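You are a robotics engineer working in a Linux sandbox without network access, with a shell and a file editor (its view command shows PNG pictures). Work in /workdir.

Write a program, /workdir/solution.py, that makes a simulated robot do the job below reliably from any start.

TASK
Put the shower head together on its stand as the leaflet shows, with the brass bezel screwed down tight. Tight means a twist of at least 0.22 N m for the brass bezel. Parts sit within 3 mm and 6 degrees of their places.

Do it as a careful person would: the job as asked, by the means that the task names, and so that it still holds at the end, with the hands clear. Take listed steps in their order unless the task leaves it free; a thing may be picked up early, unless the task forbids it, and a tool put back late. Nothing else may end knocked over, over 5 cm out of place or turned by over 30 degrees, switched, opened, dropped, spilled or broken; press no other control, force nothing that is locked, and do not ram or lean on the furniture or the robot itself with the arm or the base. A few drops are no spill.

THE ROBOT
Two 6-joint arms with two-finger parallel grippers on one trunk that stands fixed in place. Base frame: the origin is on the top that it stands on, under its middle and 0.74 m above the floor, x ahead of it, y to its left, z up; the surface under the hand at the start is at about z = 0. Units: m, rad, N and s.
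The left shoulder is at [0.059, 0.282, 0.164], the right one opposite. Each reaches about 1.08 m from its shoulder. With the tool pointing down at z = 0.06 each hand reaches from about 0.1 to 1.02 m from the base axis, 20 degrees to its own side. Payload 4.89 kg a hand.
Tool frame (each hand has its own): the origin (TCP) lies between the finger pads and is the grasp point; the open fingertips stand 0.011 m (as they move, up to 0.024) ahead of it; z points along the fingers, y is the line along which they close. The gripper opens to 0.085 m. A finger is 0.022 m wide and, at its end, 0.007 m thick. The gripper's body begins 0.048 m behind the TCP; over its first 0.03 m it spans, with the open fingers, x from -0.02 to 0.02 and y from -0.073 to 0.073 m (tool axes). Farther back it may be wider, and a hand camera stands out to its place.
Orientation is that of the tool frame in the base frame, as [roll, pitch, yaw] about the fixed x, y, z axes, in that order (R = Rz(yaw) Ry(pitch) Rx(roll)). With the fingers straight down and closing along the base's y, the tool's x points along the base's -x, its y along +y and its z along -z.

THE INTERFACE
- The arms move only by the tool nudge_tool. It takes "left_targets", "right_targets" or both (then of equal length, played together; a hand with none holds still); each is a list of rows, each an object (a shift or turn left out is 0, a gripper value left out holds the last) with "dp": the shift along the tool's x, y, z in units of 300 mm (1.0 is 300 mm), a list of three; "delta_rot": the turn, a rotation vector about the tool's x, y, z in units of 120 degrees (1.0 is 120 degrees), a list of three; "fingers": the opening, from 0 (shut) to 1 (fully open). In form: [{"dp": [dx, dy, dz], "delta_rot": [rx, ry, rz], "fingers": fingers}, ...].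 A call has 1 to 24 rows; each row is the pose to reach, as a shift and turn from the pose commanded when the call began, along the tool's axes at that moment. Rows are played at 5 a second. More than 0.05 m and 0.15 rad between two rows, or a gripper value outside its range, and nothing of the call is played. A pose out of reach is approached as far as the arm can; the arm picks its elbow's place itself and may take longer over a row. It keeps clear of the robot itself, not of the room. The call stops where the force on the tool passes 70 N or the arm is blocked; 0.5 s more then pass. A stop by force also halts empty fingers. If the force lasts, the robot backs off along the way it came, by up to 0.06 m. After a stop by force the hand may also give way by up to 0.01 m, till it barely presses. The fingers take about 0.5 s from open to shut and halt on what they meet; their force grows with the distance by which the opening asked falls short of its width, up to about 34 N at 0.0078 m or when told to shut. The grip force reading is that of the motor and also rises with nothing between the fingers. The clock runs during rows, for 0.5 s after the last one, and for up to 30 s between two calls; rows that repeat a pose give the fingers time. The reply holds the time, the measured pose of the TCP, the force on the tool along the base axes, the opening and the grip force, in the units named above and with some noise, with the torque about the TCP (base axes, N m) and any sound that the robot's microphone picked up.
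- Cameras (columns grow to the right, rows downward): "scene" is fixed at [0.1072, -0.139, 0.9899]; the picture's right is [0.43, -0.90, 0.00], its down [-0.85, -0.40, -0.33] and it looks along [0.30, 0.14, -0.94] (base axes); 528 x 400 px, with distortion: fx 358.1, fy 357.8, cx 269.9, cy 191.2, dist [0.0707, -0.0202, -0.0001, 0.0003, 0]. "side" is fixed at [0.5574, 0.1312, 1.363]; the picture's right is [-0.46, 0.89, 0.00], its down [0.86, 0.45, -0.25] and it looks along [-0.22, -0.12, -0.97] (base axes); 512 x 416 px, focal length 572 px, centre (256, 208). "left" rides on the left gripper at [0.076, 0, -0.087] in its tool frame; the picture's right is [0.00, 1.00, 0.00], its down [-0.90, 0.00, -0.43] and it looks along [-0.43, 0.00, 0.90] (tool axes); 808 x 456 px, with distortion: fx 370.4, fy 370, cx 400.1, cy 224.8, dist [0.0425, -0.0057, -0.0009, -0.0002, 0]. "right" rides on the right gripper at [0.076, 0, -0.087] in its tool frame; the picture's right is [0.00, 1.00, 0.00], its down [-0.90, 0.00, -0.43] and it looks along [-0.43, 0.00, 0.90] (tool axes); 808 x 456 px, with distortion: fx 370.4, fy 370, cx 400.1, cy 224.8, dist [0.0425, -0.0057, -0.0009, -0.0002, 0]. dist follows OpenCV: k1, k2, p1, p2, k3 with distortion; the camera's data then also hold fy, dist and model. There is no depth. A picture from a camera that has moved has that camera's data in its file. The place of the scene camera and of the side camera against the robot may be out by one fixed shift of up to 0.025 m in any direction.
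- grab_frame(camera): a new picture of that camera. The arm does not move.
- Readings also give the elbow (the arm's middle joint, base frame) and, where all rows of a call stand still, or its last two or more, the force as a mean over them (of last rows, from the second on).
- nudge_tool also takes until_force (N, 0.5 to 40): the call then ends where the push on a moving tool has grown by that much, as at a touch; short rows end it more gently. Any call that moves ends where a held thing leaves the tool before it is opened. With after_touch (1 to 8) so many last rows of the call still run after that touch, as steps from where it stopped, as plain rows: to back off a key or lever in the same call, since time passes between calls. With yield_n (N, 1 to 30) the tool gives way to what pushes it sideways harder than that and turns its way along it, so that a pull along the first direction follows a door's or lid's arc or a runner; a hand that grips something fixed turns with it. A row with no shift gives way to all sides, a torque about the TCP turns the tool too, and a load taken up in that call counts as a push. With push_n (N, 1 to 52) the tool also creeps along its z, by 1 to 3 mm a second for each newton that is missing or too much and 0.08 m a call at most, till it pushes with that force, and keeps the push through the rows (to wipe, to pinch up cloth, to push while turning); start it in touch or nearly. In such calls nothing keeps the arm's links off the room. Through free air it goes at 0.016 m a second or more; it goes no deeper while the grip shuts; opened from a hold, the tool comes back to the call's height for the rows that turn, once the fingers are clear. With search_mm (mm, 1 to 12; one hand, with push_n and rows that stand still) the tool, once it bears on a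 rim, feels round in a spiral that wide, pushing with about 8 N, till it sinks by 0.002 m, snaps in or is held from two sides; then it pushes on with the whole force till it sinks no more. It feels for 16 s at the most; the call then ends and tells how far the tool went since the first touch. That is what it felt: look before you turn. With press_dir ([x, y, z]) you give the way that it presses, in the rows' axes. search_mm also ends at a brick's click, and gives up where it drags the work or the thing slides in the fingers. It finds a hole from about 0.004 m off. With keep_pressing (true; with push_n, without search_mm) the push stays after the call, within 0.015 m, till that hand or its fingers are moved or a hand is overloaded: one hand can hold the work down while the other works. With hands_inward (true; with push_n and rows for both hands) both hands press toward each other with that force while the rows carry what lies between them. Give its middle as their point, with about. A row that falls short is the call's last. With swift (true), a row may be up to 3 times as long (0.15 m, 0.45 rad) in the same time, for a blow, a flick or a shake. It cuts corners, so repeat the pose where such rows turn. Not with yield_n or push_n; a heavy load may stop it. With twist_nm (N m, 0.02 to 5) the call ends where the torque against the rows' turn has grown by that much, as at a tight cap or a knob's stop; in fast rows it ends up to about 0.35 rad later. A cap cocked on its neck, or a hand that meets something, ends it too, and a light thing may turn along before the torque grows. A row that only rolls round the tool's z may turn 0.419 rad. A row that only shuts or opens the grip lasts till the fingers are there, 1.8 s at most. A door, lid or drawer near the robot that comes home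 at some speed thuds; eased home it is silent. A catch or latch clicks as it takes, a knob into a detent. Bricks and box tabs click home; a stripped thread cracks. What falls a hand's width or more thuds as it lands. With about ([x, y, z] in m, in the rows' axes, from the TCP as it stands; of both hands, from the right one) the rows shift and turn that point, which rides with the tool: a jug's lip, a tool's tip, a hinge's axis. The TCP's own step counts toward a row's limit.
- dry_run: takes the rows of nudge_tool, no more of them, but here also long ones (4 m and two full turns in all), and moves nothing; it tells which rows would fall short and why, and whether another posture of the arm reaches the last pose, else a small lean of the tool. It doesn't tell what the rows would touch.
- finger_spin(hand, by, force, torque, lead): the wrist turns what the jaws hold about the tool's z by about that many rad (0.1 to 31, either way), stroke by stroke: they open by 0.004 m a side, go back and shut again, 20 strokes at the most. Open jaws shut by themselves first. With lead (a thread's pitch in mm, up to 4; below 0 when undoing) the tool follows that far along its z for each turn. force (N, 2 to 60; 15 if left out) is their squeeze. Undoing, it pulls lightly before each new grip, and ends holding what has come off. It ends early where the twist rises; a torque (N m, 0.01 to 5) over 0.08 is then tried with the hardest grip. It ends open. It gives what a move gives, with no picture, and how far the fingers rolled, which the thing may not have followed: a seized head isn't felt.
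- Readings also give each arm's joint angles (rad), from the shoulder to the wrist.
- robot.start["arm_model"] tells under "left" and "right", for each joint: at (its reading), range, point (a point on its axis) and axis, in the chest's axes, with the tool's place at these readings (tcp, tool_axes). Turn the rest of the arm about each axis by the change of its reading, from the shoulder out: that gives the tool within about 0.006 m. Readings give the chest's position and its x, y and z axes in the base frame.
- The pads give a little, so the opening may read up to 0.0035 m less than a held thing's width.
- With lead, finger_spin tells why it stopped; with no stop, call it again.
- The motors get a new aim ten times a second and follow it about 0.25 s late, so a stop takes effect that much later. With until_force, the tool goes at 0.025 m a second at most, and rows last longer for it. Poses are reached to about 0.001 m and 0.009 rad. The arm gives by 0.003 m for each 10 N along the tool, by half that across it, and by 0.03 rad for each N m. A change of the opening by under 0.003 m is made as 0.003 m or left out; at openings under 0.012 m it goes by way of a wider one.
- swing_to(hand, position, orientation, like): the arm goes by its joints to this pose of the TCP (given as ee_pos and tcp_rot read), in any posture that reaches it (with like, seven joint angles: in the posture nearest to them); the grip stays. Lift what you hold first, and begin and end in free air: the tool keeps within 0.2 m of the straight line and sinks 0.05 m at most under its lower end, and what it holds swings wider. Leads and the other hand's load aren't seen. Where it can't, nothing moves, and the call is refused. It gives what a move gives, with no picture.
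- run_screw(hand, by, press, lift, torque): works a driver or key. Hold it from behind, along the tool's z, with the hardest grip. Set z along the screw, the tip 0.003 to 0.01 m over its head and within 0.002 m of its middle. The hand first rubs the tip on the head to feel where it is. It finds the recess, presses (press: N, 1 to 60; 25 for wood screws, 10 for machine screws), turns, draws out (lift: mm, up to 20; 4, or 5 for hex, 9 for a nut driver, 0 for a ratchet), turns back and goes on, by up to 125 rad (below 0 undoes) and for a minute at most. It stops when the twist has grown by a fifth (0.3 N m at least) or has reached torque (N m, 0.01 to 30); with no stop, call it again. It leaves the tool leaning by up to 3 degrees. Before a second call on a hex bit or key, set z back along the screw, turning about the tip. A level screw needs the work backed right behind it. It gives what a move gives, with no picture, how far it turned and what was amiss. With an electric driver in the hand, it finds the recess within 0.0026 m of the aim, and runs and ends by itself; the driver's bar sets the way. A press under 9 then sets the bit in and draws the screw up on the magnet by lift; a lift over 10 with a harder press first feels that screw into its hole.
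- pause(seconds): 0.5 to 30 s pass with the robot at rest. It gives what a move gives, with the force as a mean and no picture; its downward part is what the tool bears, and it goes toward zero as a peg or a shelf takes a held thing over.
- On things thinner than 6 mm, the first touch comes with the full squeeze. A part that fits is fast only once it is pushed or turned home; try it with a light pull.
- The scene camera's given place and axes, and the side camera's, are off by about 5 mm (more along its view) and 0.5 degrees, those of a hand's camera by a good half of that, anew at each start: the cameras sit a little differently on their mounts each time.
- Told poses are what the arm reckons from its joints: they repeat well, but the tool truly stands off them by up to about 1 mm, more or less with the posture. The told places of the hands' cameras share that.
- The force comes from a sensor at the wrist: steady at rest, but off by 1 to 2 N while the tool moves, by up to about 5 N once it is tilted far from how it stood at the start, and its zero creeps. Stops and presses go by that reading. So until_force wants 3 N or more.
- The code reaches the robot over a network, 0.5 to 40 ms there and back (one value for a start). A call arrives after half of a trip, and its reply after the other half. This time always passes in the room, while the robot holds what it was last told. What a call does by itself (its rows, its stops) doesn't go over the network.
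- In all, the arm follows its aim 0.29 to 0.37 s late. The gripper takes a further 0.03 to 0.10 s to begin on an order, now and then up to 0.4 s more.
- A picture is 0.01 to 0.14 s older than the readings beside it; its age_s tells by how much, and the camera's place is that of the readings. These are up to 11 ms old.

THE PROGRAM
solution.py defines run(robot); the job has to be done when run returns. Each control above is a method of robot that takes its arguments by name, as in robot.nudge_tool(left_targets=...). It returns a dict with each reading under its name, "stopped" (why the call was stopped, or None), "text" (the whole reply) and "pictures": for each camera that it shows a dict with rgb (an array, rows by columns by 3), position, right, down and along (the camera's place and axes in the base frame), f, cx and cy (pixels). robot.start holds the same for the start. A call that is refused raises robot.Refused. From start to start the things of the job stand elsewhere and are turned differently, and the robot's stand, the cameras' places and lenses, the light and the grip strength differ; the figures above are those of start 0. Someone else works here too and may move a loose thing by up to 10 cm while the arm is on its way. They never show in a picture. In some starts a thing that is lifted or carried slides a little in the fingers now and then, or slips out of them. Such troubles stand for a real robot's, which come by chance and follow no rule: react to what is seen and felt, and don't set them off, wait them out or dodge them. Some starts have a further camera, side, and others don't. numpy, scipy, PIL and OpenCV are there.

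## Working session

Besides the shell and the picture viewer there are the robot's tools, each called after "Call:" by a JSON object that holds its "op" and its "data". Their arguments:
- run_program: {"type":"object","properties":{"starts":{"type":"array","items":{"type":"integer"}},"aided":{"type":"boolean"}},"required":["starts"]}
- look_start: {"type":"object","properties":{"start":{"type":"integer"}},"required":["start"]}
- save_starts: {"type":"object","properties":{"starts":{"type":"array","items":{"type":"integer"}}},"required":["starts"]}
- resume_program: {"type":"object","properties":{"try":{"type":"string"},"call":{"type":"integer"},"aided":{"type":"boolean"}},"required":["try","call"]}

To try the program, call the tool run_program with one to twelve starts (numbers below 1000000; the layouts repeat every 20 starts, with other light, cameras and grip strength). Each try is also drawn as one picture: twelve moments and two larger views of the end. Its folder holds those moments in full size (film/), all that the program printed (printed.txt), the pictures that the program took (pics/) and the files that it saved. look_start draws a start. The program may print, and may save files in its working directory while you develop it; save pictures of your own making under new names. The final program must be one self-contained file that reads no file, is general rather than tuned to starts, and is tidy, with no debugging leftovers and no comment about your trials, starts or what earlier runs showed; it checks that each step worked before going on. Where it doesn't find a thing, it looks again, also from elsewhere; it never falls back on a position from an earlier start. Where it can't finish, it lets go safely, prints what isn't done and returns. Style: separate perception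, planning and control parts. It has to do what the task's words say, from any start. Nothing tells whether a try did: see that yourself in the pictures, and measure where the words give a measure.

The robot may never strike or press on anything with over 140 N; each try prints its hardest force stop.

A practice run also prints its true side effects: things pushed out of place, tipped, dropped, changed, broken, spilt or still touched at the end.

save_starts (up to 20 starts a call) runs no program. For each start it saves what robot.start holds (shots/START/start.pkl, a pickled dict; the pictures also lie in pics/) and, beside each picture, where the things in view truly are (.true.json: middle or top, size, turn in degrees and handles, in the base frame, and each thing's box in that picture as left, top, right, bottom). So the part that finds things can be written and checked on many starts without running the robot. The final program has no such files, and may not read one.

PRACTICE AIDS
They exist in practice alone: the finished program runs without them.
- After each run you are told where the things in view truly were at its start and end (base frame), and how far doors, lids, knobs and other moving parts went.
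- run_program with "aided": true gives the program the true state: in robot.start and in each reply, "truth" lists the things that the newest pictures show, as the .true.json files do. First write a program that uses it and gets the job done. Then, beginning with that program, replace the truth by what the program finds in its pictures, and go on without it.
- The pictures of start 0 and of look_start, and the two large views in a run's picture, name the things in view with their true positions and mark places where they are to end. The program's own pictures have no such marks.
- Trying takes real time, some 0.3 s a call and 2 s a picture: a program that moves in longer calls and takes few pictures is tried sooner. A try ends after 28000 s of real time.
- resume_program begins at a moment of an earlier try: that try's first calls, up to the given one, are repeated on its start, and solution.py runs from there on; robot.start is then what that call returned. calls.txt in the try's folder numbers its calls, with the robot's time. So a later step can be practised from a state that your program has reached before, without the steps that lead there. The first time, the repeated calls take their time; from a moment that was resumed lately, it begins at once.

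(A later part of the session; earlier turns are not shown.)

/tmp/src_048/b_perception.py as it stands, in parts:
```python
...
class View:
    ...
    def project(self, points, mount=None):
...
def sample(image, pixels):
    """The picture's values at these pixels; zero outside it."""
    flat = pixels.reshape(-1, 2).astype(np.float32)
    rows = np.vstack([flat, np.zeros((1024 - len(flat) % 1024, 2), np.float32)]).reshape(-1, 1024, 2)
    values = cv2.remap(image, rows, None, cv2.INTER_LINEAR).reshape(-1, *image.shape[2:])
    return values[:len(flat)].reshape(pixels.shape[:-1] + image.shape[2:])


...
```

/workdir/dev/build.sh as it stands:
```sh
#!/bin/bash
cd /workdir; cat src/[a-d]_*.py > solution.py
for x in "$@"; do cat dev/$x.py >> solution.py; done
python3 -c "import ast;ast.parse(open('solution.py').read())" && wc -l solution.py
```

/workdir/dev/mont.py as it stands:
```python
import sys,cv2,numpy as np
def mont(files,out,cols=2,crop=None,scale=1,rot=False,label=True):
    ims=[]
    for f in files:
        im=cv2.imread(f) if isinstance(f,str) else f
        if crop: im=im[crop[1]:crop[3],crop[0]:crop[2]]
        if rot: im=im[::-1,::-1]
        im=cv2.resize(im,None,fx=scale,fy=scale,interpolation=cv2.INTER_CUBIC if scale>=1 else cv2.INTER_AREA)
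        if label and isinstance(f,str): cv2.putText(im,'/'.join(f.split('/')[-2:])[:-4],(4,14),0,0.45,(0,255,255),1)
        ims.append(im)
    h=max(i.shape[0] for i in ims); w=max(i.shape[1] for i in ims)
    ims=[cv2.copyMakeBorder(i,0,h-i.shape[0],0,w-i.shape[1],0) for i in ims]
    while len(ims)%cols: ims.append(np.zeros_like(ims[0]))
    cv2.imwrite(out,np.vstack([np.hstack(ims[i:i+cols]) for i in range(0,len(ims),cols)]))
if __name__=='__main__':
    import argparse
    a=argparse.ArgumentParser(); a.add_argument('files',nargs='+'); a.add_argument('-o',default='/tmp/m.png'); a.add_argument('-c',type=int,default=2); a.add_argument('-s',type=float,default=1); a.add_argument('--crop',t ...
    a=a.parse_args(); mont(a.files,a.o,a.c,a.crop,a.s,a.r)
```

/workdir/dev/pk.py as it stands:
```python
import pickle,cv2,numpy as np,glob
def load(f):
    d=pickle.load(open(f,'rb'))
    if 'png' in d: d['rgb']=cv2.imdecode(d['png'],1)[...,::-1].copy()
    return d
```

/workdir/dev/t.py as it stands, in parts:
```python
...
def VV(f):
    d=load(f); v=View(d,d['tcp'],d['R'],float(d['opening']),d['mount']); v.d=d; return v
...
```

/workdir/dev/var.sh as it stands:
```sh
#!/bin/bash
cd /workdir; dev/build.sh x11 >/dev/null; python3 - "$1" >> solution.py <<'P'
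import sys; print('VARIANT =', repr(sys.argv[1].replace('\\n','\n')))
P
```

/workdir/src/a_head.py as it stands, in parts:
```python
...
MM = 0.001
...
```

```bash
cd /workdir; for r in runs/053_*; do echo "== $r"; grep -E 'EVT begin' $r/printed.txt | cut -c36-200; grep -vE '^(CYC|EVT|$)' $r/printed.txt | head -3 | cut -c1-200;  grep CYC $r/printed.txt | sed -E 's/linger //; s/ring //; s/real.*//; s/\.0 / /g; s/yaws //' | head -${N:-6} | cut -c5-170; done
```

```text
== runs/053_start120
'centre': [0.335, -0.035, 0.104], 'size': [0.059, 0.059, 0.004], 'yaw': -100.0, 'tilt': 0, 'foot_top_z': [0.102, 0.106]} real 487
Traceback (most recent call last):
  File "solution.py", line 1273, in run
    H.grip(0.069); check(name + ' open-loose'); y1 = T('bras')['yaw']; regrip('grip-loose'); w = H.opening; c0 = H.readings['clock']
0 hard -93 -69 -91 -93 w 59.6 59.6 T [0.37] 0.05 sd [0.19 0.23 0.05] [0.335, -0.035, 0.104] 
1 high -93 -72 -87 -87 w 54.8 54.8 T [0.01, -0.03, 0.0, -0.04] -0.04 sd [0.02 0.02 0.  ] [0.335, -0.035, 0.104] 
2 hard -87 -63 -91 -93 w 59.6 59.6 T [0.43] 0.14 sd [0.33 0.21 0.17] [0.335, -0.035, 0.104] 
3 base -93 -74 -93 -93 w 58.8 58.4 T [0.52] 0.18 sd [0.21 0.11 0.08] [0.335, -0.035, 0.104] 
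4 base -93 -70 -91 -93 w 58.8 58.8 T [0.51] 0.2 sd [0.15 0.06 0.08] [0.335, -0.035, 0.104] 
5 high -93 -69 -88 -93 w 59.2 58.8 T [0.21, 0.32, 0.48] 0.28 sd [0.19 0.09 0.03] [0.335, -0.035, 0.104] 
== runs/053_start121
'centre': [0.334, 0.015, 0.104], 'size': [0.059, 0.059, 0.004], 'yaw': -98.0, 'tilt': 0, 'foot_top_z': [0.102, 0.106]} real 466
0 hard 132 152 134 132 w 59.6 59.2 T [0.39] 0.1 sd [0.28 0.29 0.13] [0.334, 0.015, 0.104] 
1 hard 132 156 134 132 w 59.2 58.4 T [0.27, 0.45] 0.25 sd [0.35 0.08 0.11] [0.334, 0.015, 0.104] 
2 high 132 133 133 133 w 58.8 52.8 T [0.19, 0.18, 0.08, 0.15] 0.14 sd [0.   0.01 0.01] [0.334, 0.015, 0.104] 
3 hard 133 154 134 133 w 59.2 58.4 T [0.38] 0.12 sd [0.19 0.23 0.11] [0.334, 0.015, 0.104] 
4 high 133 134 134 134 w 51.9 55.2 T [0.03, 0.03, 0.03, 0.03] 0.03 sd [0.03 0.02 0.01] [0.334, 0.015, 0.104] 
5 base 134 159 134 132 w 59.6 59.6 T [0.46] 0.13 sd [0.26 0.09 0.18] [0.334, 0.015, 0.104] 
== runs/053_start122
'centre': [0.335, -0.036, 0.104], 'size': [0.059, 0.059, 0.004], 'yaw': -96.0, 'tilt': 0, 'foot_top_z': [0.102, 0.106]} real 481
0 base -88 -68 -88 -88 w 59.5 58.2 T [0.44] 0.26 sd [0.09 0.08 0.08] [0.335, -0.036, 0.104] 
1 hard -88 -64 -87 -89 w 59.5 59.5 T [0.32, 0.49] 0.11 sd [0.29 0.28 0.08] [0.335, -0.036, 0.104] 
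2 hard -89 -65 -87 -88 w 58.9 58.2 T [0.39] -0.03 sd [0.17 0.13 0.03] [0.335, -0.036, 0.104] 
3 high -88 -88 -88 -88 w 59.5 58.9 T [0.44] 0.31 sd [0.14 0.06 0.09] [0.335, -0.036, 0.104] 
4 high -88 -88 -88 -88 w 53.1 55 T [0.01, 0.01, 0.01, 0.0] 0 sd [0.02 0.01 0.  ] [0.335, -0.036, 0.104] 
5 base -88 -54 -89 -89 w 59.2 58.9 T [0.46] 0.28 sd [0.11 0.11 0.05] [0.335, -0.036, 0.104] 
== runs/053_start123
'centre': [0.285, 0.014, 0.104], 'size': [0.059, 0.059, 0.004], 'yaw': -89.0, 'tilt': 0, 'foot_top_z': [0.102, 0.106]} real 505
0 base 152 172 153 152 w 59.7 58.4 T [0.22, 0.12, 0.1, 0.39] 0.05 sd [0.02 0.03 0.06] [0.285, 0.014, 0.104] 
1 high 152 154 152 151 w 58.7 58.7 T [0.48] 0.27 sd [0.18 0.13 0.12] [0.285, 0.015, 0.104] 
2 hard 151 174 153 148 w 59.1 58.7 T [0.35, 0.68] 0.46 sd [0.49 0.09 0.14] [0.285, 0.015, 0.104] 
3 base 148 148 148 148 w 59.7 58.4 T [0.25, 0.15, 0.12, 0.25] 0.13 sd [0.27 0.17 0.01] [0.285, 0.015, 0.104] 
4 hard 148 173 153 150 w 58.7 58.4 T [0.35, 0.54] 0.17 sd [0.27 0.12 0.16] [0.285, 0.015, 0.104] 
5 high 150 155 147 147 w 52.8 55.1 T [0.0, 0.0, 0.0, 0.01] 0 sd [0.02 0.02 0.01] [0.285, 0.015, 0.104] 
== runs/053_start124
'centre': [0.339, -0.001, 0.1], 'size': [0.059, 0.059, 0.004], 'yaw': -87.0, 'tilt': 11, 'foot_top_z': [0.092, 0.107]} real 518
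0 high 119 117 116 111 w 59.2 59.5 T [0.35, 0.27, 0.3, 0.18] 0.02 sd [0.02 0.01 0.07] [0.338, -0.003, 0.1] 
1 hard 110 109 108 105 w 58.9 58.2 T [1.03] 0.18 sd [0.07 0.09 0.4 ] [0.337, -0.005, 0.099] 
2 base 104 103 102 100 w 59.2 58.2 T [0.4] 0.26 sd [0.02 0.03 0.08] [0.336, -0.006, 0.099] 
3 high 100 99 98 96 w 58.9 54.7 T [0.03, 0.02, 0.03, 0.04] 0.04 sd [0.01 0.03 0.01] [0.335, -0.007, 0.1] 
4 high 95 94 94 93 w 51.5 55.7 T [0.03, 0.04, 0.04, 0.03] 0.03 sd [0.02 0.01 0.  ] [0.334, -0.008, 0.099] 
5 high 93 93 92 92 w 58.9 59.2 T [0.47] 0.24 sd [0.08 0.04 0.11] [0.334, -0.008, 0.099] 
== runs/053_start125
'centre': [0.339, -0.032, 0.077], 'size': [0.059, 0.059, 0.004], 'yaw': -76.0, 'tilt': 47, 'foot_top_z': [0.051, 0.102]} real 495
0 base 97 121 99 97 w 59.6 59.6 T [0.44] -0.07 sd [0.29 0.02 0.15] [0.339, -0.032, 0.077] 
1 hard 97 121 99 98 w 58.8 58.4 T [0.38] -0.03 sd [0.43 0.23 0.19] [0.339, -0.032, 0.077] 
2 hard 98 121 99 98 w 58.8 58.4 T [0.36] 0 sd [0.2  0.22 0.09] [0.339, -0.032, 0.077] 
3 hard 98 117 99 96 w 58.8 58.4 T [0.33, 0.56] 0.16 sd [0.4  0.52 0.13] [0.339, -0.032, 0.077] 
4 base 96 120 99 98 w 59.6 59.6 T [0.38] 0.13 sd [0.17 0.18 0.11] [0.339, -0.032, 0.077] 
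5 hard 98 122 99 97 w 59.6 59.6 T [0.37] 0.12 sd [0.37 0.14 0.15] [0.339, -0.032, 0.077] 
== runs/053_start126
'centre': [0.335, 0.015, 0.104], 'size': [0.059, 0.059, 0.004], 'yaw': -90.0, 'tilt': 0, 'foot_top_z': [0.102, 0.106]} real 564
0 hard 161 -175 163 161 w 59.6 59.6 T [0.46] 0.15 sd [0.32 0.13 0.11] [0.335, 0.015, 0.104] 
1 high 161 -169 166 165 w 55.9 55.7 T [0.0, -0.01, 0.01, 0.04] 0.04 sd [0.01 0.02 0.01] [0.335, 0.015, 0.104] 
2 hard 165 -171 163 160 w 59.6 59.6 T [0.24, 0.58] 0.24 sd [0.15 0.36 0.14] [0.335, 0.015, 0.104] 
3 base 160 175 163 161 w 59.1 59.1 T [0.45] 0.3 sd [0.15 0.05 0.07] [0.335, 0.015, 0.104] 
4 base 161 -175 163 161 w 59.1 58.4 T [0.29, 0.18, 0.24, 0.48] 0.24 sd [0.01 0.04 0.08] [0.335, 0.015, 0.104] 
5 high 161 161 161 161 w 54.7 55.2 T [0.02, 0.01, 0.01, 0.01] 0 sd [0.01 0.01 0.  ] [0.335, 0.015, 0.104] 
== runs/053_start127
'centre': [0.335, 0.015, 0.104], 'size': [0.059, 0.059, 0.004], 'yaw': -94.0, 'tilt': 0, 'foot_top_z': [0.102, 0.106]} real 515
0 high -101 -81 -100 -101 w 58.9 58.9 T [0.44] 0.27 sd [0.18 0.13 0.05] [0.335, 0.015, 0.104] 
1 base -101 -77 -99 -101 w 59.3 59.3 T [0.4] 0.19 sd [0.17 0.14 0.03] [0.335, 0.015, 0.104] 
2 hard -101 -77 -100 -101 w 59.7 59.7 T [0.38] 0.1 sd [0.07 0.12 0.14] [0.335, 0.015, 0.104] 
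3 high -101 -101 -101 -94 w 54 55.9 T [0.02, 0.03, 0.03, 0.07] 0.05 sd [0.01 0.01 0.01] [0.331, 0.02, 0.11] 
4 base -94 -89 -89 -89 w 59.3 59.3 T [0.4] 0.22 sd [0.16 0.02 0.12] [0.33, 0.021, 0.11] 
5 hard -90 -89 -89 -89 w 58.9 59.3 T [0.76] 0.52 sd [0.07 0.05 0.21] [0.33, 0.02, 0.11] 
== runs/053_start128
'centre': [0.336, -0.036, 0.104], 'size': [0.059, 0.059, 0.004], 'yaw': -92.0, 'tilt': 0, 'foot_top_z': [0.102, 0.106]} real 790
nozzle plate: the left hand did not get through: stopped in row 5 (left hand): the held thing left the tool; the commanded pose is now the measured one
nozzle plate: the left hand did not get through: stopped in row 6 (left hand): the force on the tool changed by as much as was asked; the commanded pose now lies on the row's line, as far along as the
nozzle plate: the left hand did not get through: stopped in row 5 (left hand): the held thing left the tool; the commanded pose is now the measured one
0 base 7 31 10 8 w 59.3 58.5 T [0.41] 0.31 sd [0.19 0.04 0.06] [0.336, -0.036, 0.104] 
1 base 8 25 8 7 w 59.3 58.5 T [0.31, 0.25, 0.15, 0.15] 0.03 sd [0.15 0.28 0.05] [0.336, -0.036, 0.104] 
2 high 7 30 11 11 w 52.8 54.9 T [0.01, 0.01, 0.01, 0.01] 0.01 sd [0.02 0.   0.  ] [0.336, -0.036, 0.104] 
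3 base 11 36 10 9 w 59.3 59.5 T [0.43] 0.2 sd [0.11 0.19 0.1 ] [0.336, -0.036, 0.104] 
4 high 9 9 9 9 w 52.5 54.9 T [0.03, 0.02, 0.04, 0.02] 0.02 sd [0.02 0.01 0.  ] [0.336, -0.036, 0.104] 
5 high 9 33 10 9 w 59.5 58.8 T [0.35, 0.29, 0.23, 0.13] -0.07 sd [0.03 0.08 0.14] [0.336, -0.036, 0.104] 
== runs/053_start129
'centre': [0.335, -0.085, 0.104], 'size': [0.059, 0.059, 0.004], 'yaw': -90.0, 'tilt': 0, 'foot_top_z': [0.102, 0.106]} real 491
0 high 180 -156 180 180 w 58.8 59.2 T [0.45] 0.35 sd [0.03 0.16 0.07] [0.335, -0.085, 0.104] 
1 base 180 -156 180 180 w 58.4 58.8 T [0.47] 0.3 sd [0.13 0.14 0.04] [0.335, -0.085, 0.104] 
2 base 180 -156 180 180 w 59.5 58.8 T [0.29, 0.22, 0.19, 0.11] -0.03 sd [0.05 0.04 0.07] [0.335, -0.085, 0.104] 
3 high 180 -156 180 180 w 59.2 58.8 T [0.49] 0.34 sd [0.16 0.03 0.1 ] [0.335, -0.084, 0.104] 
4 hard 180 -156 180 180 w 59.2 59.2 T [0.64] 0.42 sd [0.12 0.12 0.09] [0.335, -0.084, 0.104] 
5 base 180 -156 180 180 w 59.5 58.8 T [0.47] 0.3 sd [0.02 0.15 0.08] [0.335, -0.084, 0.104] 
== runs/053_start130
'centre': [0.285, 0.064, 0.104], 'size': [0.059, 0.059, 0.004], 'yaw': -91.0, 'tilt': 0, 'foot_top_z': [0.102, 0.106]} real 492
0 base -17 19 -18 -18 w 59.2 59.2 T [0.5] 0.24 sd [0.09 0.16 0.09] [0.285, 0.064, 0.104] 
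1 base -18 0 -15 -19 w 58.4 58.8 T [0.27, 0.59] 0.3 sd [0.08 0.05 0.06] [0.284, 0.064, 0.104] 
2 hard -19 5 -15 -19 w 59.2 59.2 T [0.52] 0.5 sd [0.35 0.17 0.1 ] [0.284, 0.064, 0.104] 
3 high -19 -17 -16 -18 w 59.6 58.4 T [0.21, 0.11, 0.07, 0.3] 0.1 sd [0.1  0.14 0.06] [0.284, 0.064, 0.104] 
4 high -18 1 -18 -18 w 59.6 58.4 T [0.26, 0.2, 0.12, -0.01] -0.05 sd [0.12 0.1  0.01] [0.284, 0.064, 0.104] 
5 base -18 7 -17 -22 w 59.2 59.6 T [0.33, 0.41] 0.24 sd [0.02 0.12 0.03] [0.284, 0.066, 0.104] 
== runs/053_start131
'centre': [0.234, -0.085, 0.104], 'size': [0.059, 0.059, 0.004], 'yaw': -90.0, 'tilt': 0, 'foot_top_z': [0.102, 0.106]} real 571
0 high -95 -75 -93 -95 w 59.3 59.3 T [0.48] 0.3 sd [0.24 0.08 0.09] [0.234, -0.085, 0.104] 
1 hard -95 -71 -93 -94 w 59.5 59.5 T [0.37] -0.07 sd [0.25 0.02 0.12] [0.234, -0.085, 0.104] 
2 hard -94 -70 -92 -94 w 59.3 59.3 T [0.37] 0.25 sd [0.27 0.3  0.06] [0.234, -0.085, 0.104] 
3 base -94 -79 -93 -94 w 58.8 58.8 T [0.39] 0.29 sd [0.02 0.04 0.03] [0.234, -0.085, 0.104] 
4 high -94 -94 -94 -94 w 59.5 59.5 T [0.37] 0.05 sd [0.21 0.07 0.13] [0.234, -0.085, 0.104] 
5 high -94 -94 -95 -95 w 58.8 58.8 T [0.48] 0.28 sd [0.14 0.11 0.08] [0.234, -0.085, 0.104] 
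```

```bash
cd /workdir; for s in 124 125; do echo == $s; grep -n grab runs/053_start$s/calls.txt | tail -7 | tr '\n' ';'; echo; n=$(grep grab runs/053_start$s/calls.txt | tail -3 | head -1 | cut -d' ' -f1); sed -n "$((n-34)),$((n+2))p" runs/053_start$s/calls.txt | awk '{printf "%s:%s(%.1f) ", $1,$2,$2-p; p=$2}'; echo; ls runs/053_start$s/pics | grep png | tail -8 | tr '\n' ' '; done
python3 - <<'E'
import glob,sys; sys.path.insert(0,'/workdir/dev')
from mont import mont
fs=[]
for s in (124,125): fs+=sorted(glob.glob(f'/workdir/runs/053_start{s}/pics/*.png'))[-5:-1]
mont(fs,'/workdir/pics/t.png',cols=4,crop=(290,100,520,340),scale=1.5)
E
```

```text
== 124
98:98 134.5 s grab_frame;106:106 145.4 s grab_frame;115:115 157.8 s grab_frame;117:117 161.7 s grab_frame;159:159 231.6 s grab_frame;161:161 235.3 s grab_frame;162:162 236.2 s grab_frame;
125:178.2(178.2) 126:179.2(1.0) 127:182.7(3.5) 128:184.1(1.4) 129:187.3(3.2) 130:188.2(0.9) 131:189.0(0.8) 132:189.8(0.8) 133:190.7(0.9) 134:191.5(0.8) 135:192.5(1.0) 136:196.0(3.5) 137:197.5(1.5) 138:200.7(3.2) 139:201.5(0.8) 140:202.3(0.8) 141:203.2(0.9) 142:204.0(0.8) 143:204.8(0.8) 144:205.8(1.0) 145:208.5(2.7) 146:213.9(5.4) 147:215.3(1.4) 148:218.0(2.7) 149:218.8(0.8) 150:219.8(1.0) 151:222.3(2.5) 152:223.2(0.9) 153:224.2(1.0) 154:225.6(1.4) 155:226.7(1.1) 156:227.5(0.8) 157:228.5(1.0) 158:231.6(3.1) 159:231.6(0.0) 160:235.2(3.6) 161:235.3(0.1) 
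113_right.png 118_right.png 128_right.png 138_right.png 141_right.png 189_right.png 191_right.png 192_right.png == 125
95:95 139.5 s grab_frame;103:103 150.9 s grab_frame;113:113 164.5 s grab_frame;115:115 168.3 s grab_frame;153:153 235.7 s grab_frame;155:155 239.4 s grab_frame;156:156 240.6 s grab_frame;
119:175.8(175.8) 120:176.7(0.9) 121:177.6(0.9) 122:178.5(0.9) 123:179.4(0.9) 124:180.3(0.9) 125:181.4(1.1) 126:185.1(3.7) 127:186.6(1.5) 128:189.9(3.3) 129:190.8(0.9) 130:191.7(0.9) 131:193.4(1.7) 132:197.1(3.7) 133:198.6(1.5) 134:201.9(3.3) 135:202.8(0.9) 136:203.7(0.9) 137:204.8(1.1) 138:208.7(3.9) 139:210.2(1.5) 140:213.5(3.3) 141:214.4(0.9) 142:215.5(1.1) 143:217.8(2.3) 144:224.2(6.4) 145:225.6(1.4) 146:226.5(0.9) 147:227.6(1.1) 148:229.0(1.4) 149:230.3(1.3) 150:231.2(0.9) 151:232.3(1.1) 152:235.6(3.3) 153:235.7(0.1) 154:239.4(3.7) 155:239.4(0.0) 
110_right.png 115_right.png 125_right.png 136_right.png 138_right.png 182_right.png 185_right.png 186_right.png 
```

View /workdir/pics/t.png

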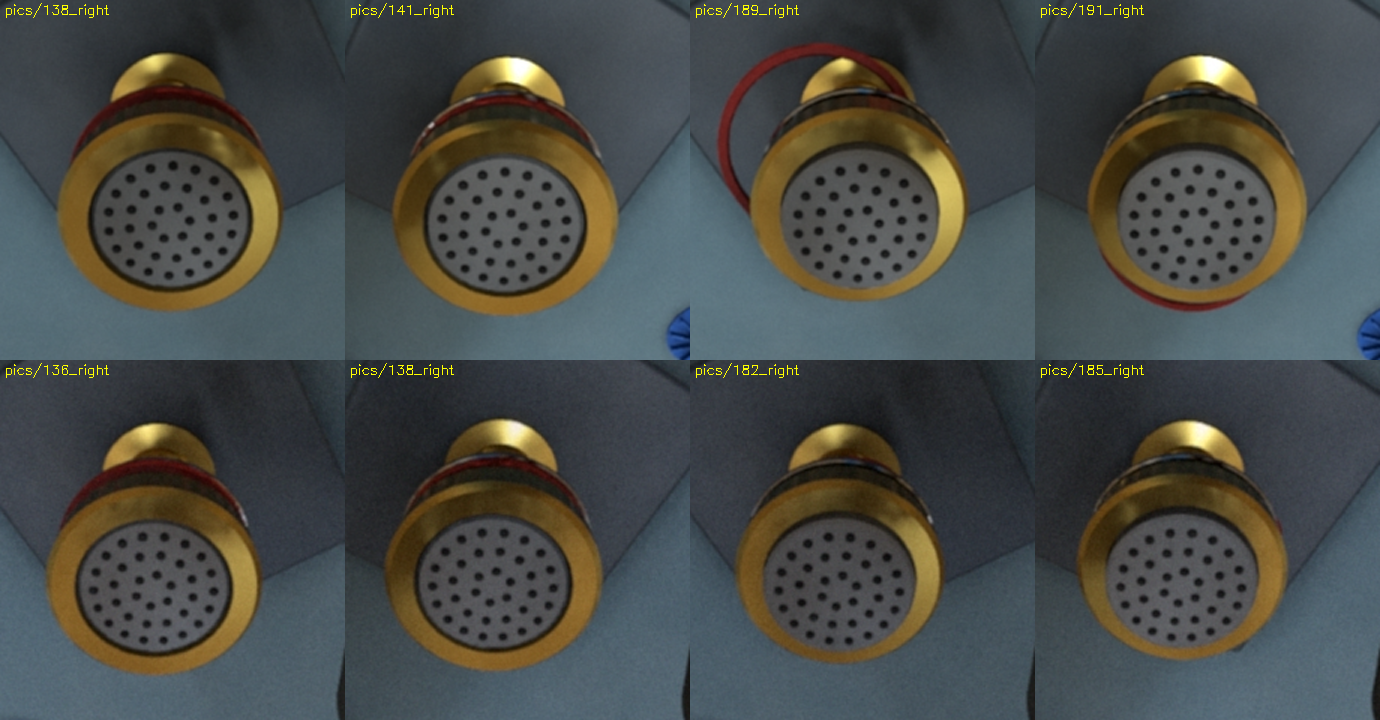

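```bash
cd /workdir; dev/var.sh "H.roll(0.6, step=0.025, twist_nm=0.25); show('S'); print(H.readings['text'][-400:])"
```

```text
(no output)
```

Call:
{"op": "resume_program", "data": {"try": "053_start124", "call": 150, "aided": true}}

```text
start 124: the program ran to its end; ended at 223 s after 2 calls; force stops 0; side effects: none; picture: runs/054_start124/film.png
truly, at the start (base frame, m): filter screen middle [0.268, 0.19, 0.019], turned 76.0 degrees; swirl insert middle [0.496, -0.047, 0.018], turned 43.0 degrees; nozzle plate middle [0.406, 0.207, 0.018], turned -21.0 degrees; sealing ring middle [0.315, -0.19, 0.021], turned -90.0 degrees; brass bezel middle [0.49, -0.159, 0.018], turned 122.0 degrees; shower head leaflet middle [0.657, -0.024, 0.133], turned -91.0 degrees; shower head shell middle [0.335, 0.015, 0.062], turned -90.0 degrees; shower head board middle [0.37, 0.015, 0.011], turned -90.0 degrees
truly, at the end (base frame, m): filter screen middle [0.268, 0.19, 0.019], turned 76.0 degrees; swirl insert middle [0.496, -0.047, 0.018], turned 43.0 degrees; nozzle plate middle [0.335, 0.015, 0.119], turned -22.0 degrees; sealing ring middle [0.339, -0.001, 0.1], turned -87.0 degrees; brass bezel middle [0.335, 0.015, 0.114], turned 120.0 degrees; shower head shell middle [0.335, 0.015, 0.062], turned -91.0 degrees; shower head board middle [0.37, 0.015, 0.011], turned -90.0 degrees; shower head leaflet middle [0.657, -0.024, 0.133], turned -91.0 degrees
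start 219.8 yaw 166.2 z 131.0 [ 0.9 -3.3  1. ] Tz 0.04 w 58.9 [([0.335, 0.014, 0.104], 0, -92.0), ([0.335, 0.015, 0.113], 0, 130.0)] real 0
S 222.3 yaw 155.0 z 130.9 [3.  0.9 0.4] Tz -0.19 w 58.9 [([0.339, -0.001, 0.099], 11, -87.0), ([0.335, 0.015, 0.113], 1, 120.0)] real 19
ipper_force: 19.8
right_joint angles: [0.74, 0.157, 0.0, 1.983, 2.145, 1.571, -1.963]
right_elbow: [0.1039, -0.37, 0.5841]
right joints allow a turn about the tool's z of: [4.887, -1.047]
chest position: [0.0, 0.0001, 0.1642]
chest axes: [[1.0, 0.0, 0.0], [0.0, 1.0, 0.0], [0.0, 0.0, 1.0]]
stopped in row 9 (right hand): the torque grew by the amount asked; the commanded pose is now the measured one
g 223.4 yaw 155.5 z 130.9 [ 0.8 -0.1  0.5] Tz 0.03 w 69.1 [([0.339, -0.001, 0.1], 11, -87.0), ([0.335, 0.015, 0.114], 1, 120.0)] real 23
```

Call:
{"op": "resume_program", "data": {"try": "053_start125", "call": 143, "aided": true}}

```text
start 125: the program ran to its end; ended at 225 s after 2 calls; force stops 0; side effects: none; picture: runs/055_start125/film.png
truly, at the start (base frame, m): filter screen middle [0.264, 0.188, 0.019], turned -32.0 degrees; swirl insert middle [0.494, 0.076, 0.018], turned -18.0 degrees; nozzle plate middle [0.404, 0.175, 0.018], turned 171.0 degrees; sealing ring middle [0.315, -0.24, 0.021], turned -90.0 degrees; brass bezel middle [0.41, -0.249, 0.018], turned 99.0 degrees; shower head leaflet middle [0.657, -0.046, 0.133], turned -92.0 degrees; shower head shell middle [0.335, -0.035, 0.062], turned -90.0 degrees; shower head board middle [0.37, -0.035, 0.011], turned -90.0 degrees
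truly, at the end (base frame, m): filter screen middle [0.264, 0.188, 0.019], turned -32.0 degrees; swirl insert middle [0.494, 0.076, 0.018], turned -18.0 degrees; nozzle plate middle [0.335, -0.036, 0.118], turned 170.0 degrees; sealing ring middle [0.335, -0.036, 0.104], turned -91.0 degrees; brass bezel middle [0.335, -0.035, 0.113], turned 102.0 degrees; shower head shell middle [0.335, -0.035, 0.062], turned -90.0 degrees; shower head board middle [0.37, -0.035, 0.011], turned -90.0 degrees; shower head leaflet middle [0.657, -0.046, 0.133], turned -92.0 degrees
start 217.8 yaw 3.3 z 130.9 [-7.9  0.8  5.2] Tz 0.05 w 59.6 [([0.335, -0.036, 0.104], 0, -91.0), ([0.335, -0.035, 0.113], 0, 136.0)] real 0
S 223.3 yaw -30.8 z 130.7 [-4.6  3.4  3.7] Tz 0.19 w 59.6 [([0.335, -0.036, 0.104], 0, -91.0), ([0.335, -0.035, 0.113], 0, 102.0)] real 33
4]
right_wrist_force: [-4.6, 3.4, 3.7]
right_wrist_torque: [-0.18, 0.32, 0.19]
right_opening: 0.0596
right_gripper_force: 29.3
right_joint angles: [0.66, 0.061, 0.0, 2.089, 2.147, 1.564, 1.197]
right_elbow: [0.0759, -0.3982, 0.588]
right joints allow a turn about the tool's z of: [1.745, -4.189]
chest position: [-0.0001, -0.0, 0.1641]
chest axes: [[1.0, 0.0, 0.0], [0.0, 1.0, 0.0], [0.0, 0.0, 1.0]]
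g 225.2 yaw -30.9 z 130.6 [ 0.3 -0.4  0. ] Tz 0.01 w 68.8 [([0.335, -0.036, 0.104], 0, -91.0), ([0.335, -0.035, 0.113], 0, 102.0)] real 40
```

```bash
cd /workdir; dev/var.sh "H.roll(0.25, step=0.025); show('S')"
```

```text
(no output)
```

Call:
{"op": "resume_program", "data": {"try": "053_start124", "call": 150, "aided": true}}

```text
start 124: the program ran to its end; ended at 224 s after 2 calls; force stops 0; side effects: none; picture: runs/056_start124/film.png
truly, at the start (base frame, m): filter screen middle [0.268, 0.19, 0.019], turned 76.0 degrees; swirl insert middle [0.496, -0.047, 0.018], turned 43.0 degrees; nozzle plate middle [0.406, 0.207, 0.018], turned -21.0 degrees; sealing ring middle [0.315, -0.19, 0.021], turned -90.0 degrees; brass bezel middle [0.49, -0.159, 0.018], turned 122.0 degrees; shower head leaflet middle [0.657, -0.024, 0.133], turned -91.0 degrees; shower head shell middle [0.335, 0.015, 0.062], turned -90.0 degrees; shower head board middle [0.37, 0.015, 0.011], turned -90.0 degrees
truly, at the end (base frame, m): filter screen middle [0.268, 0.19, 0.019], turned 76.0 degrees; swirl insert middle [0.496, -0.047, 0.018], turned 43.0 degrees; nozzle plate middle [0.335, 0.015, 0.118], turned -21.0 degrees; sealing ring middle [0.335, 0.014, 0.104], turned -92.0 degrees; brass bezel middle [0.335, 0.015, 0.113], turned 119.0 degrees; shower head shell middle [0.335, 0.015, 0.062], turned -90.0 degrees; shower head board middle [0.37, 0.015, 0.011], turned -90.0 degrees; shower head leaflet middle [0.657, -0.024, 0.133], turned -91.0 degrees
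start 219.8 yaw 166.2 z 131.0 [ 0.9 -3.3  1. ] Tz 0.04 w 58.9 [([0.335, 0.014, 0.104], 0, -92.0), ([0.335, 0.015, 0.113], 0, 130.0)] real 0
S 222.4 yaw 152.9 z 130.9 [ 0.3 -3.   0.9] Tz 0.54 w 58.2 [([0.335, 0.014, 0.104], 0, -92.0), ([0.335, 0.015, 0.113], 0, 119.0)] real 19
g 223.5 yaw 151.9 z 130.9 [0.2 0.9 0.6] Tz 0.03 w 69.1 [([0.335, 0.014, 0.104], 0, -92.0), ([0.335, 0.015, 0.113], 0, 119.0)] real 23
```

Call:
{"op": "resume_program", "data": {"try": "050_start226", "call": 202, "aided": true}}

```text
start 226: the program ran to its end; ended at 327 s after 2 calls; force stops 0; side effects: none; picture: runs/057_start226/film.png
truly, at the start (base frame, m): filter screen middle [0.234, 0.138, 0.019], turned 143.0 degrees; swirl insert middle [0.509, -0.002, 0.018], turned -170.0 degrees; nozzle plate middle [0.356, 0.202, 0.018], turned -118.0 degrees; sealing ring middle [0.315, -0.19, 0.021], turned -90.0 degrees; brass bezel middle [0.432, -0.152, 0.018], turned 165.0 degrees; shower head leaflet middle [0.666, 0.031, 0.133], turned -90.0 degrees; shower head shell middle [0.335, 0.015, 0.062], turned -90.0 degrees; shower head board middle [0.37, 0.015, 0.011], turned -90.0 degrees
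truly, at the end (base frame, m): filter screen middle [0.335, 0.015, 0.105], turned 143.0 degrees; swirl insert middle [0.335, 0.015, 0.108], turned -169.0 degrees; nozzle plate middle [0.335, 0.015, 0.118], turned -118.0 degrees; sealing ring middle [0.336, 0.016, 0.104], turned -93.0 degrees; brass bezel middle [0.335, 0.015, 0.113], turned 163.0 degrees; shower head shell middle [0.335, 0.015, 0.062], turned -90.0 degrees; shower head board middle [0.37, 0.015, 0.011], turned -90.0 degrees; shower head leaflet middle [0.666, 0.031, 0.133], turned -90.0 degrees
start 322.8 yaw -50.7 z 130.0 [-1.9  3.1  0.1] Tz 0.06 w 59.5 [([0.336, 0.016, 0.104], 0, -93.0), ([0.335, 0.015, 0.113], 0, 171.0)] real 0
S 325.5 yaw -64.3 z 129.8 [-2.9 -1.8  0.6] Tz 0.24 w 59.5 [([0.336, 0.016, 0.104], 0, -93.0), ([0.335, 0.015, 0.113], 0, 163.0)] real 20
g 326.6 yaw -64.8 z 129.8 [-0.2 -0.6 -0.2] Tz 0.01 w 69.1 [([0.336, 0.016, 0.104], 0, -93.0), ([0.335, 0.015, 0.113], 0, 163.0)] real 24
```

```bash
cd /workdir; dev/var.sh "rng=np.random.default_rng(5)\nfor i in range(30):\n H.roll(0.6, step=rng.uniform(0.022,0.028), twist_nm=0.25)\n T={t['name'][:4]:t for t in H.readings['truth']}; print(i,H.twist,T['bras']['yaw'],'%.1f'%(H.opening*1e3),end=' | ')\n if abs(T['seal']['centre'][2]-0.104)>0.0015: show('EVENT S'); break\n H.roll(-np.radians(12), step=0.06); T={t['name'][:4]:t for t in H.readings['truth']}\n if abs(T['seal']['centre'][2]-0.104)>0.0015: show('EVENT undo'); break"
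```

```text
(no output)
```

Call:
{"op": "resume_program", "data": {"try": "053_start124", "call": 150, "aided": true}}

```text
start 124: the program ran to its end; ended at 346 s after 59 calls; force stops 1, the hardest at 360 N; side effects: none; picture: runs/058_start124/film.png
truly, at the start (base frame, m): filter screen middle [0.268, 0.19, 0.019], turned 76.0 degrees; swirl insert middle [0.496, -0.047, 0.018], turned 43.0 degrees; nozzle plate middle [0.406, 0.207, 0.018], turned -21.0 degrees; sealing ring middle [0.315, -0.19, 0.021], turned -90.0 degrees; brass bezel middle [0.49, -0.159, 0.018], turned 122.0 degrees; shower head leaflet middle [0.657, -0.024, 0.133], turned -91.0 degrees; shower head shell middle [0.335, 0.015, 0.062], turned -90.0 degrees; shower head board middle [0.37, 0.015, 0.011], turned -90.0 degrees
truly, at the end (base frame, m): filter screen middle [0.269, 0.214, 0.019], turned 78.0 degrees; swirl insert middle [0.499, -0.028, 0.018], turned 49.0 degrees; nozzle plate middle [0.378, 0.078, 0.12], turned 68.0 degrees; sealing ring middle [0.373, 0.08, 0.11], turned -11.0 degrees; brass bezel middle [0.38, 0.079, 0.115], turned -154.0 degrees; shower head shell middle [0.381, 0.079, 0.062], turned -18.0 degrees; shower head board middle [0.371, 0.067, 0.011], turned -89.0 degrees; shower head leaflet middle [0.657, -0.024, 0.133], turned -91.0 degrees
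start 219.8 yaw 166.2 z 131.0 [ 0.9 -3.3  1. ] Tz 0.04 w 58.9 [([0.335, 0.014, 0.104], 0, -92.0), ([0.335, 0.015, 0.113], 0, 130.0)] real 0
0 -0.07 122.0 58.2 | 1 0.04 122.0 58.2 | 2 -0.16 122.0 58.2 | 3 -0.22 122.0 58.2 | 4 -0.14 123.0 58.2 | 5 -0.02 122.0 58.2 | 6 -0.13 122.0 58.2 | 7 -0.2 121.0 58.2 | 8 -0.06 121.0 58.2 | 9 -0.21 122.0 58.2 | 10 -0.04 122.0 58.2 | 11 -0.03 122.0 58.2 | 12 -0.09 122.0 58.2 | 13 -0.25 121.0 58.2 | 14 -0.11 122.0 58.2 | 15 -0.13 122.0 58.2 | 16 -0.12 121.0 58.2 | 17 -0.05 122.0 58.2 | 18 -0.22 122.0 58.2 | 19 -0.02 122.0 58.2 | 20 -0.06 122.0 58.2 | 21 -0.06 123.0 58.2 | 22 -0.04 122.0 58.2 | 23 -0.2 121.0 58.2 | 24 -0.03 122.0 58.2 | 25 -0.26 121.0 58.2 | 26 -0.18 122.0 58.2 | 27 -0.22 121.0 58.2 | 28 -0.05 122.0 58.2 | EVENT undo 344.9 yaw 156.6 z 135.4 [0.5 1.  0. ] Tz 0.0 w 56.0 [([0.373, 0.08, 0.11], 13, -11.0), ([0.38, 0.079, 0.115], 4, -154.0)] real 955
g 345.7 yaw 156.8 z 135.2 [-0.4  0.2  0.4] Tz 0.04 w 69.1 [([0.373, 0.08, 0.11], 13, -11.0), ([0.38, 0.079, 0.115], 4, -154.0)] real 957
```

Call:
{"op": "resume_program", "data": {"try": "050_start226", "call": 202, "aided": true}}

```text
start 226: the program ran to its end; ended at 454 s after 61 calls; force stops 1, the hardest at 70 N; side effects: none; picture: runs/059_start226/film.png
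truly, at the start (base frame, m): filter screen middle [0.234, 0.138, 0.019], turned 143.0 degrees; swirl insert middle [0.509, -0.002, 0.018], turned -170.0 degrees; nozzle plate middle [0.356, 0.202, 0.018], turned -118.0 degrees; sealing ring middle [0.315, -0.19, 0.021], turned -90.0 degrees; brass bezel middle [0.432, -0.152, 0.018], turned 165.0 degrees; shower head leaflet middle [0.666, 0.031, 0.133], turned -90.0 degrees; shower head shell middle [0.335, 0.015, 0.062], turned -90.0 degrees; shower head board middle [0.37, 0.015, 0.011], turned -90.0 degrees
truly, at the end (base frame, m): nozzle plate middle [0.335, 0.015, 0.119], turned -113.0 degrees; sealing ring middle [0.334, 0.016, 0.104], turned -94.0 degrees; brass bezel middle [0.335, 0.015, 0.113], turned 175.0 degrees; shower head shell middle [0.335, 0.015, 0.062], turned -91.0 degrees; shower head board middle [0.37, 0.015, 0.011], turned -90.0 degrees; shower head leaflet middle [0.666, 0.031, 0.133], turned -90.0 degrees
start 322.8 yaw -50.7 z 130.0 [-1.9  3.1  0.1] Tz 0.06 w 59.5 [([0.336, 0.016, 0.104], 0, -93.0), ([0.335, 0.015, 0.113], 0, 171.0)] real 0
0 -0.13 163.0 59.5 | 1 -0.12 164.0 58.3 | 2 -0.18 164.0 58.3 | 3 -0.04 164.0 58.3 | 4 -0.07 163.0 58.3 | 5 -0.07 164.0 58.3 | 6 -0.04 164.0 58.3 | 7 -0.15 163.0 58.3 | 8 0.01 164.0 58.3 | 9 -0.08 164.0 58.3 | 10 -0.22 164.0 58.3 | 11 -0.07 164.0 58.3 | 12 -0.15 164.0 58.3 | 13 -0.12 163.0 59.2 | 14 -0.18 163.0 58.3 | 15 -0.13 163.0 58.3 | 16 -0.09 163.0 58.3 | 17 -0.18 163.0 58.3 | 18 -0.1 163.0 58.3 | 19 -0.11 163.0 58.3 | 20 -0.05 163.0 58.3 | 21 -0.03 163.0 58.3 | 22 -0.13 163.0 58.3 | 23 -0.06 163.0 58.3 | 24 0.0 163.0 58.3 | 25 -0.23 162.0 58.3 | 26 -0.07 164.0 58.3 | 27 -0.26 163.0 58.3 | 28 -0.21 164.0 58.3 | 29 -0.08 163.0 58.3 |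 g 453.7 yaw -38.4 z 125.8 [0.1 0.1 0.3] Tz 0.03 w 69.1 [([0.334, 0.016, 0.104], 0, -94.0), ([0.335, 0.015, 0.113], 0, 175.0)] real 901
```

```bash
cd /workdir/dev; cat > t18.py <<'E'
from t import *
ims=[]
for r in sorted(glob.glob('/workdir/runs/050_*'))+sorted(glob.glob('/workdir/runs/047_*')):
    out=[]
    for f in sorted(glob.glob(r+'/v*_views_round.pkl'))[-2:]:
        v=VV(f); st=v.d['stand']; a0=np.arctan2(*(v.origin-st[:3])[1::-1]); a=a0+np.linspace(-0.9,0.9,40)
        best=[]
        for z in np.arange(98,111,0.5):
            p=np.c_[st[0]+0.0297*np.cos(a),st[1]+0.0297*np.sin(a),0*a+z*MM]; best.append(sample(v.tint,v.project(p))@[0,1,0.5])
        out.append(np.median(np.max(best,0)))
        c=v.project(np.r_[st[0]+0.03*np.cos(a0),st[1]+0.03*np.sin(a0),0.104]); im=np.clip(v.rgb[...,::-1]*255*1.4,0,255).astype(np.uint8)
        ims.append(cv2.warpAffine(im,np.array([[3,0,(50-c[0])*3],[0,3,(15-c[1])*3]]),(300,120),flags=cv2.INTER_CUBIC))
    print(r[-12:],np.round(out,2))
mont(ims[:24],'/workdir/pics/t.png',cols=4)
E
python3 t18.py
```

```text
050_start212 [0.7  0.54]
050_start213 [1.   0.63]
050_start214 [0.52 0.75]
050_start215 [0.59 0.34]
050_start216 [0.49 0.43]
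050_start217 [0.76 0.34]
050_start218 [0.52 0.93]
050_start219 [0.87 0.47]
050_start226 [0.03 0.04]
050_start230 [0.49 0.85]
047_start200 [0.96 0.34]
047_start201 [0.42 0.81]
047_start202 [0.64 0.51]
047_start203 [0.89 0.48]
047_start204 [0.89 0.43]
047_start205 [0.47 0.69]
047_start206 [0.94 0.58]
047_start207 [0.64 0.74]
047_start208 [0.56 0.42]
047_start209 [0.88 0.36]
047_start210 [0.99 0.36]
047_start211 [0.65 0.57]
```

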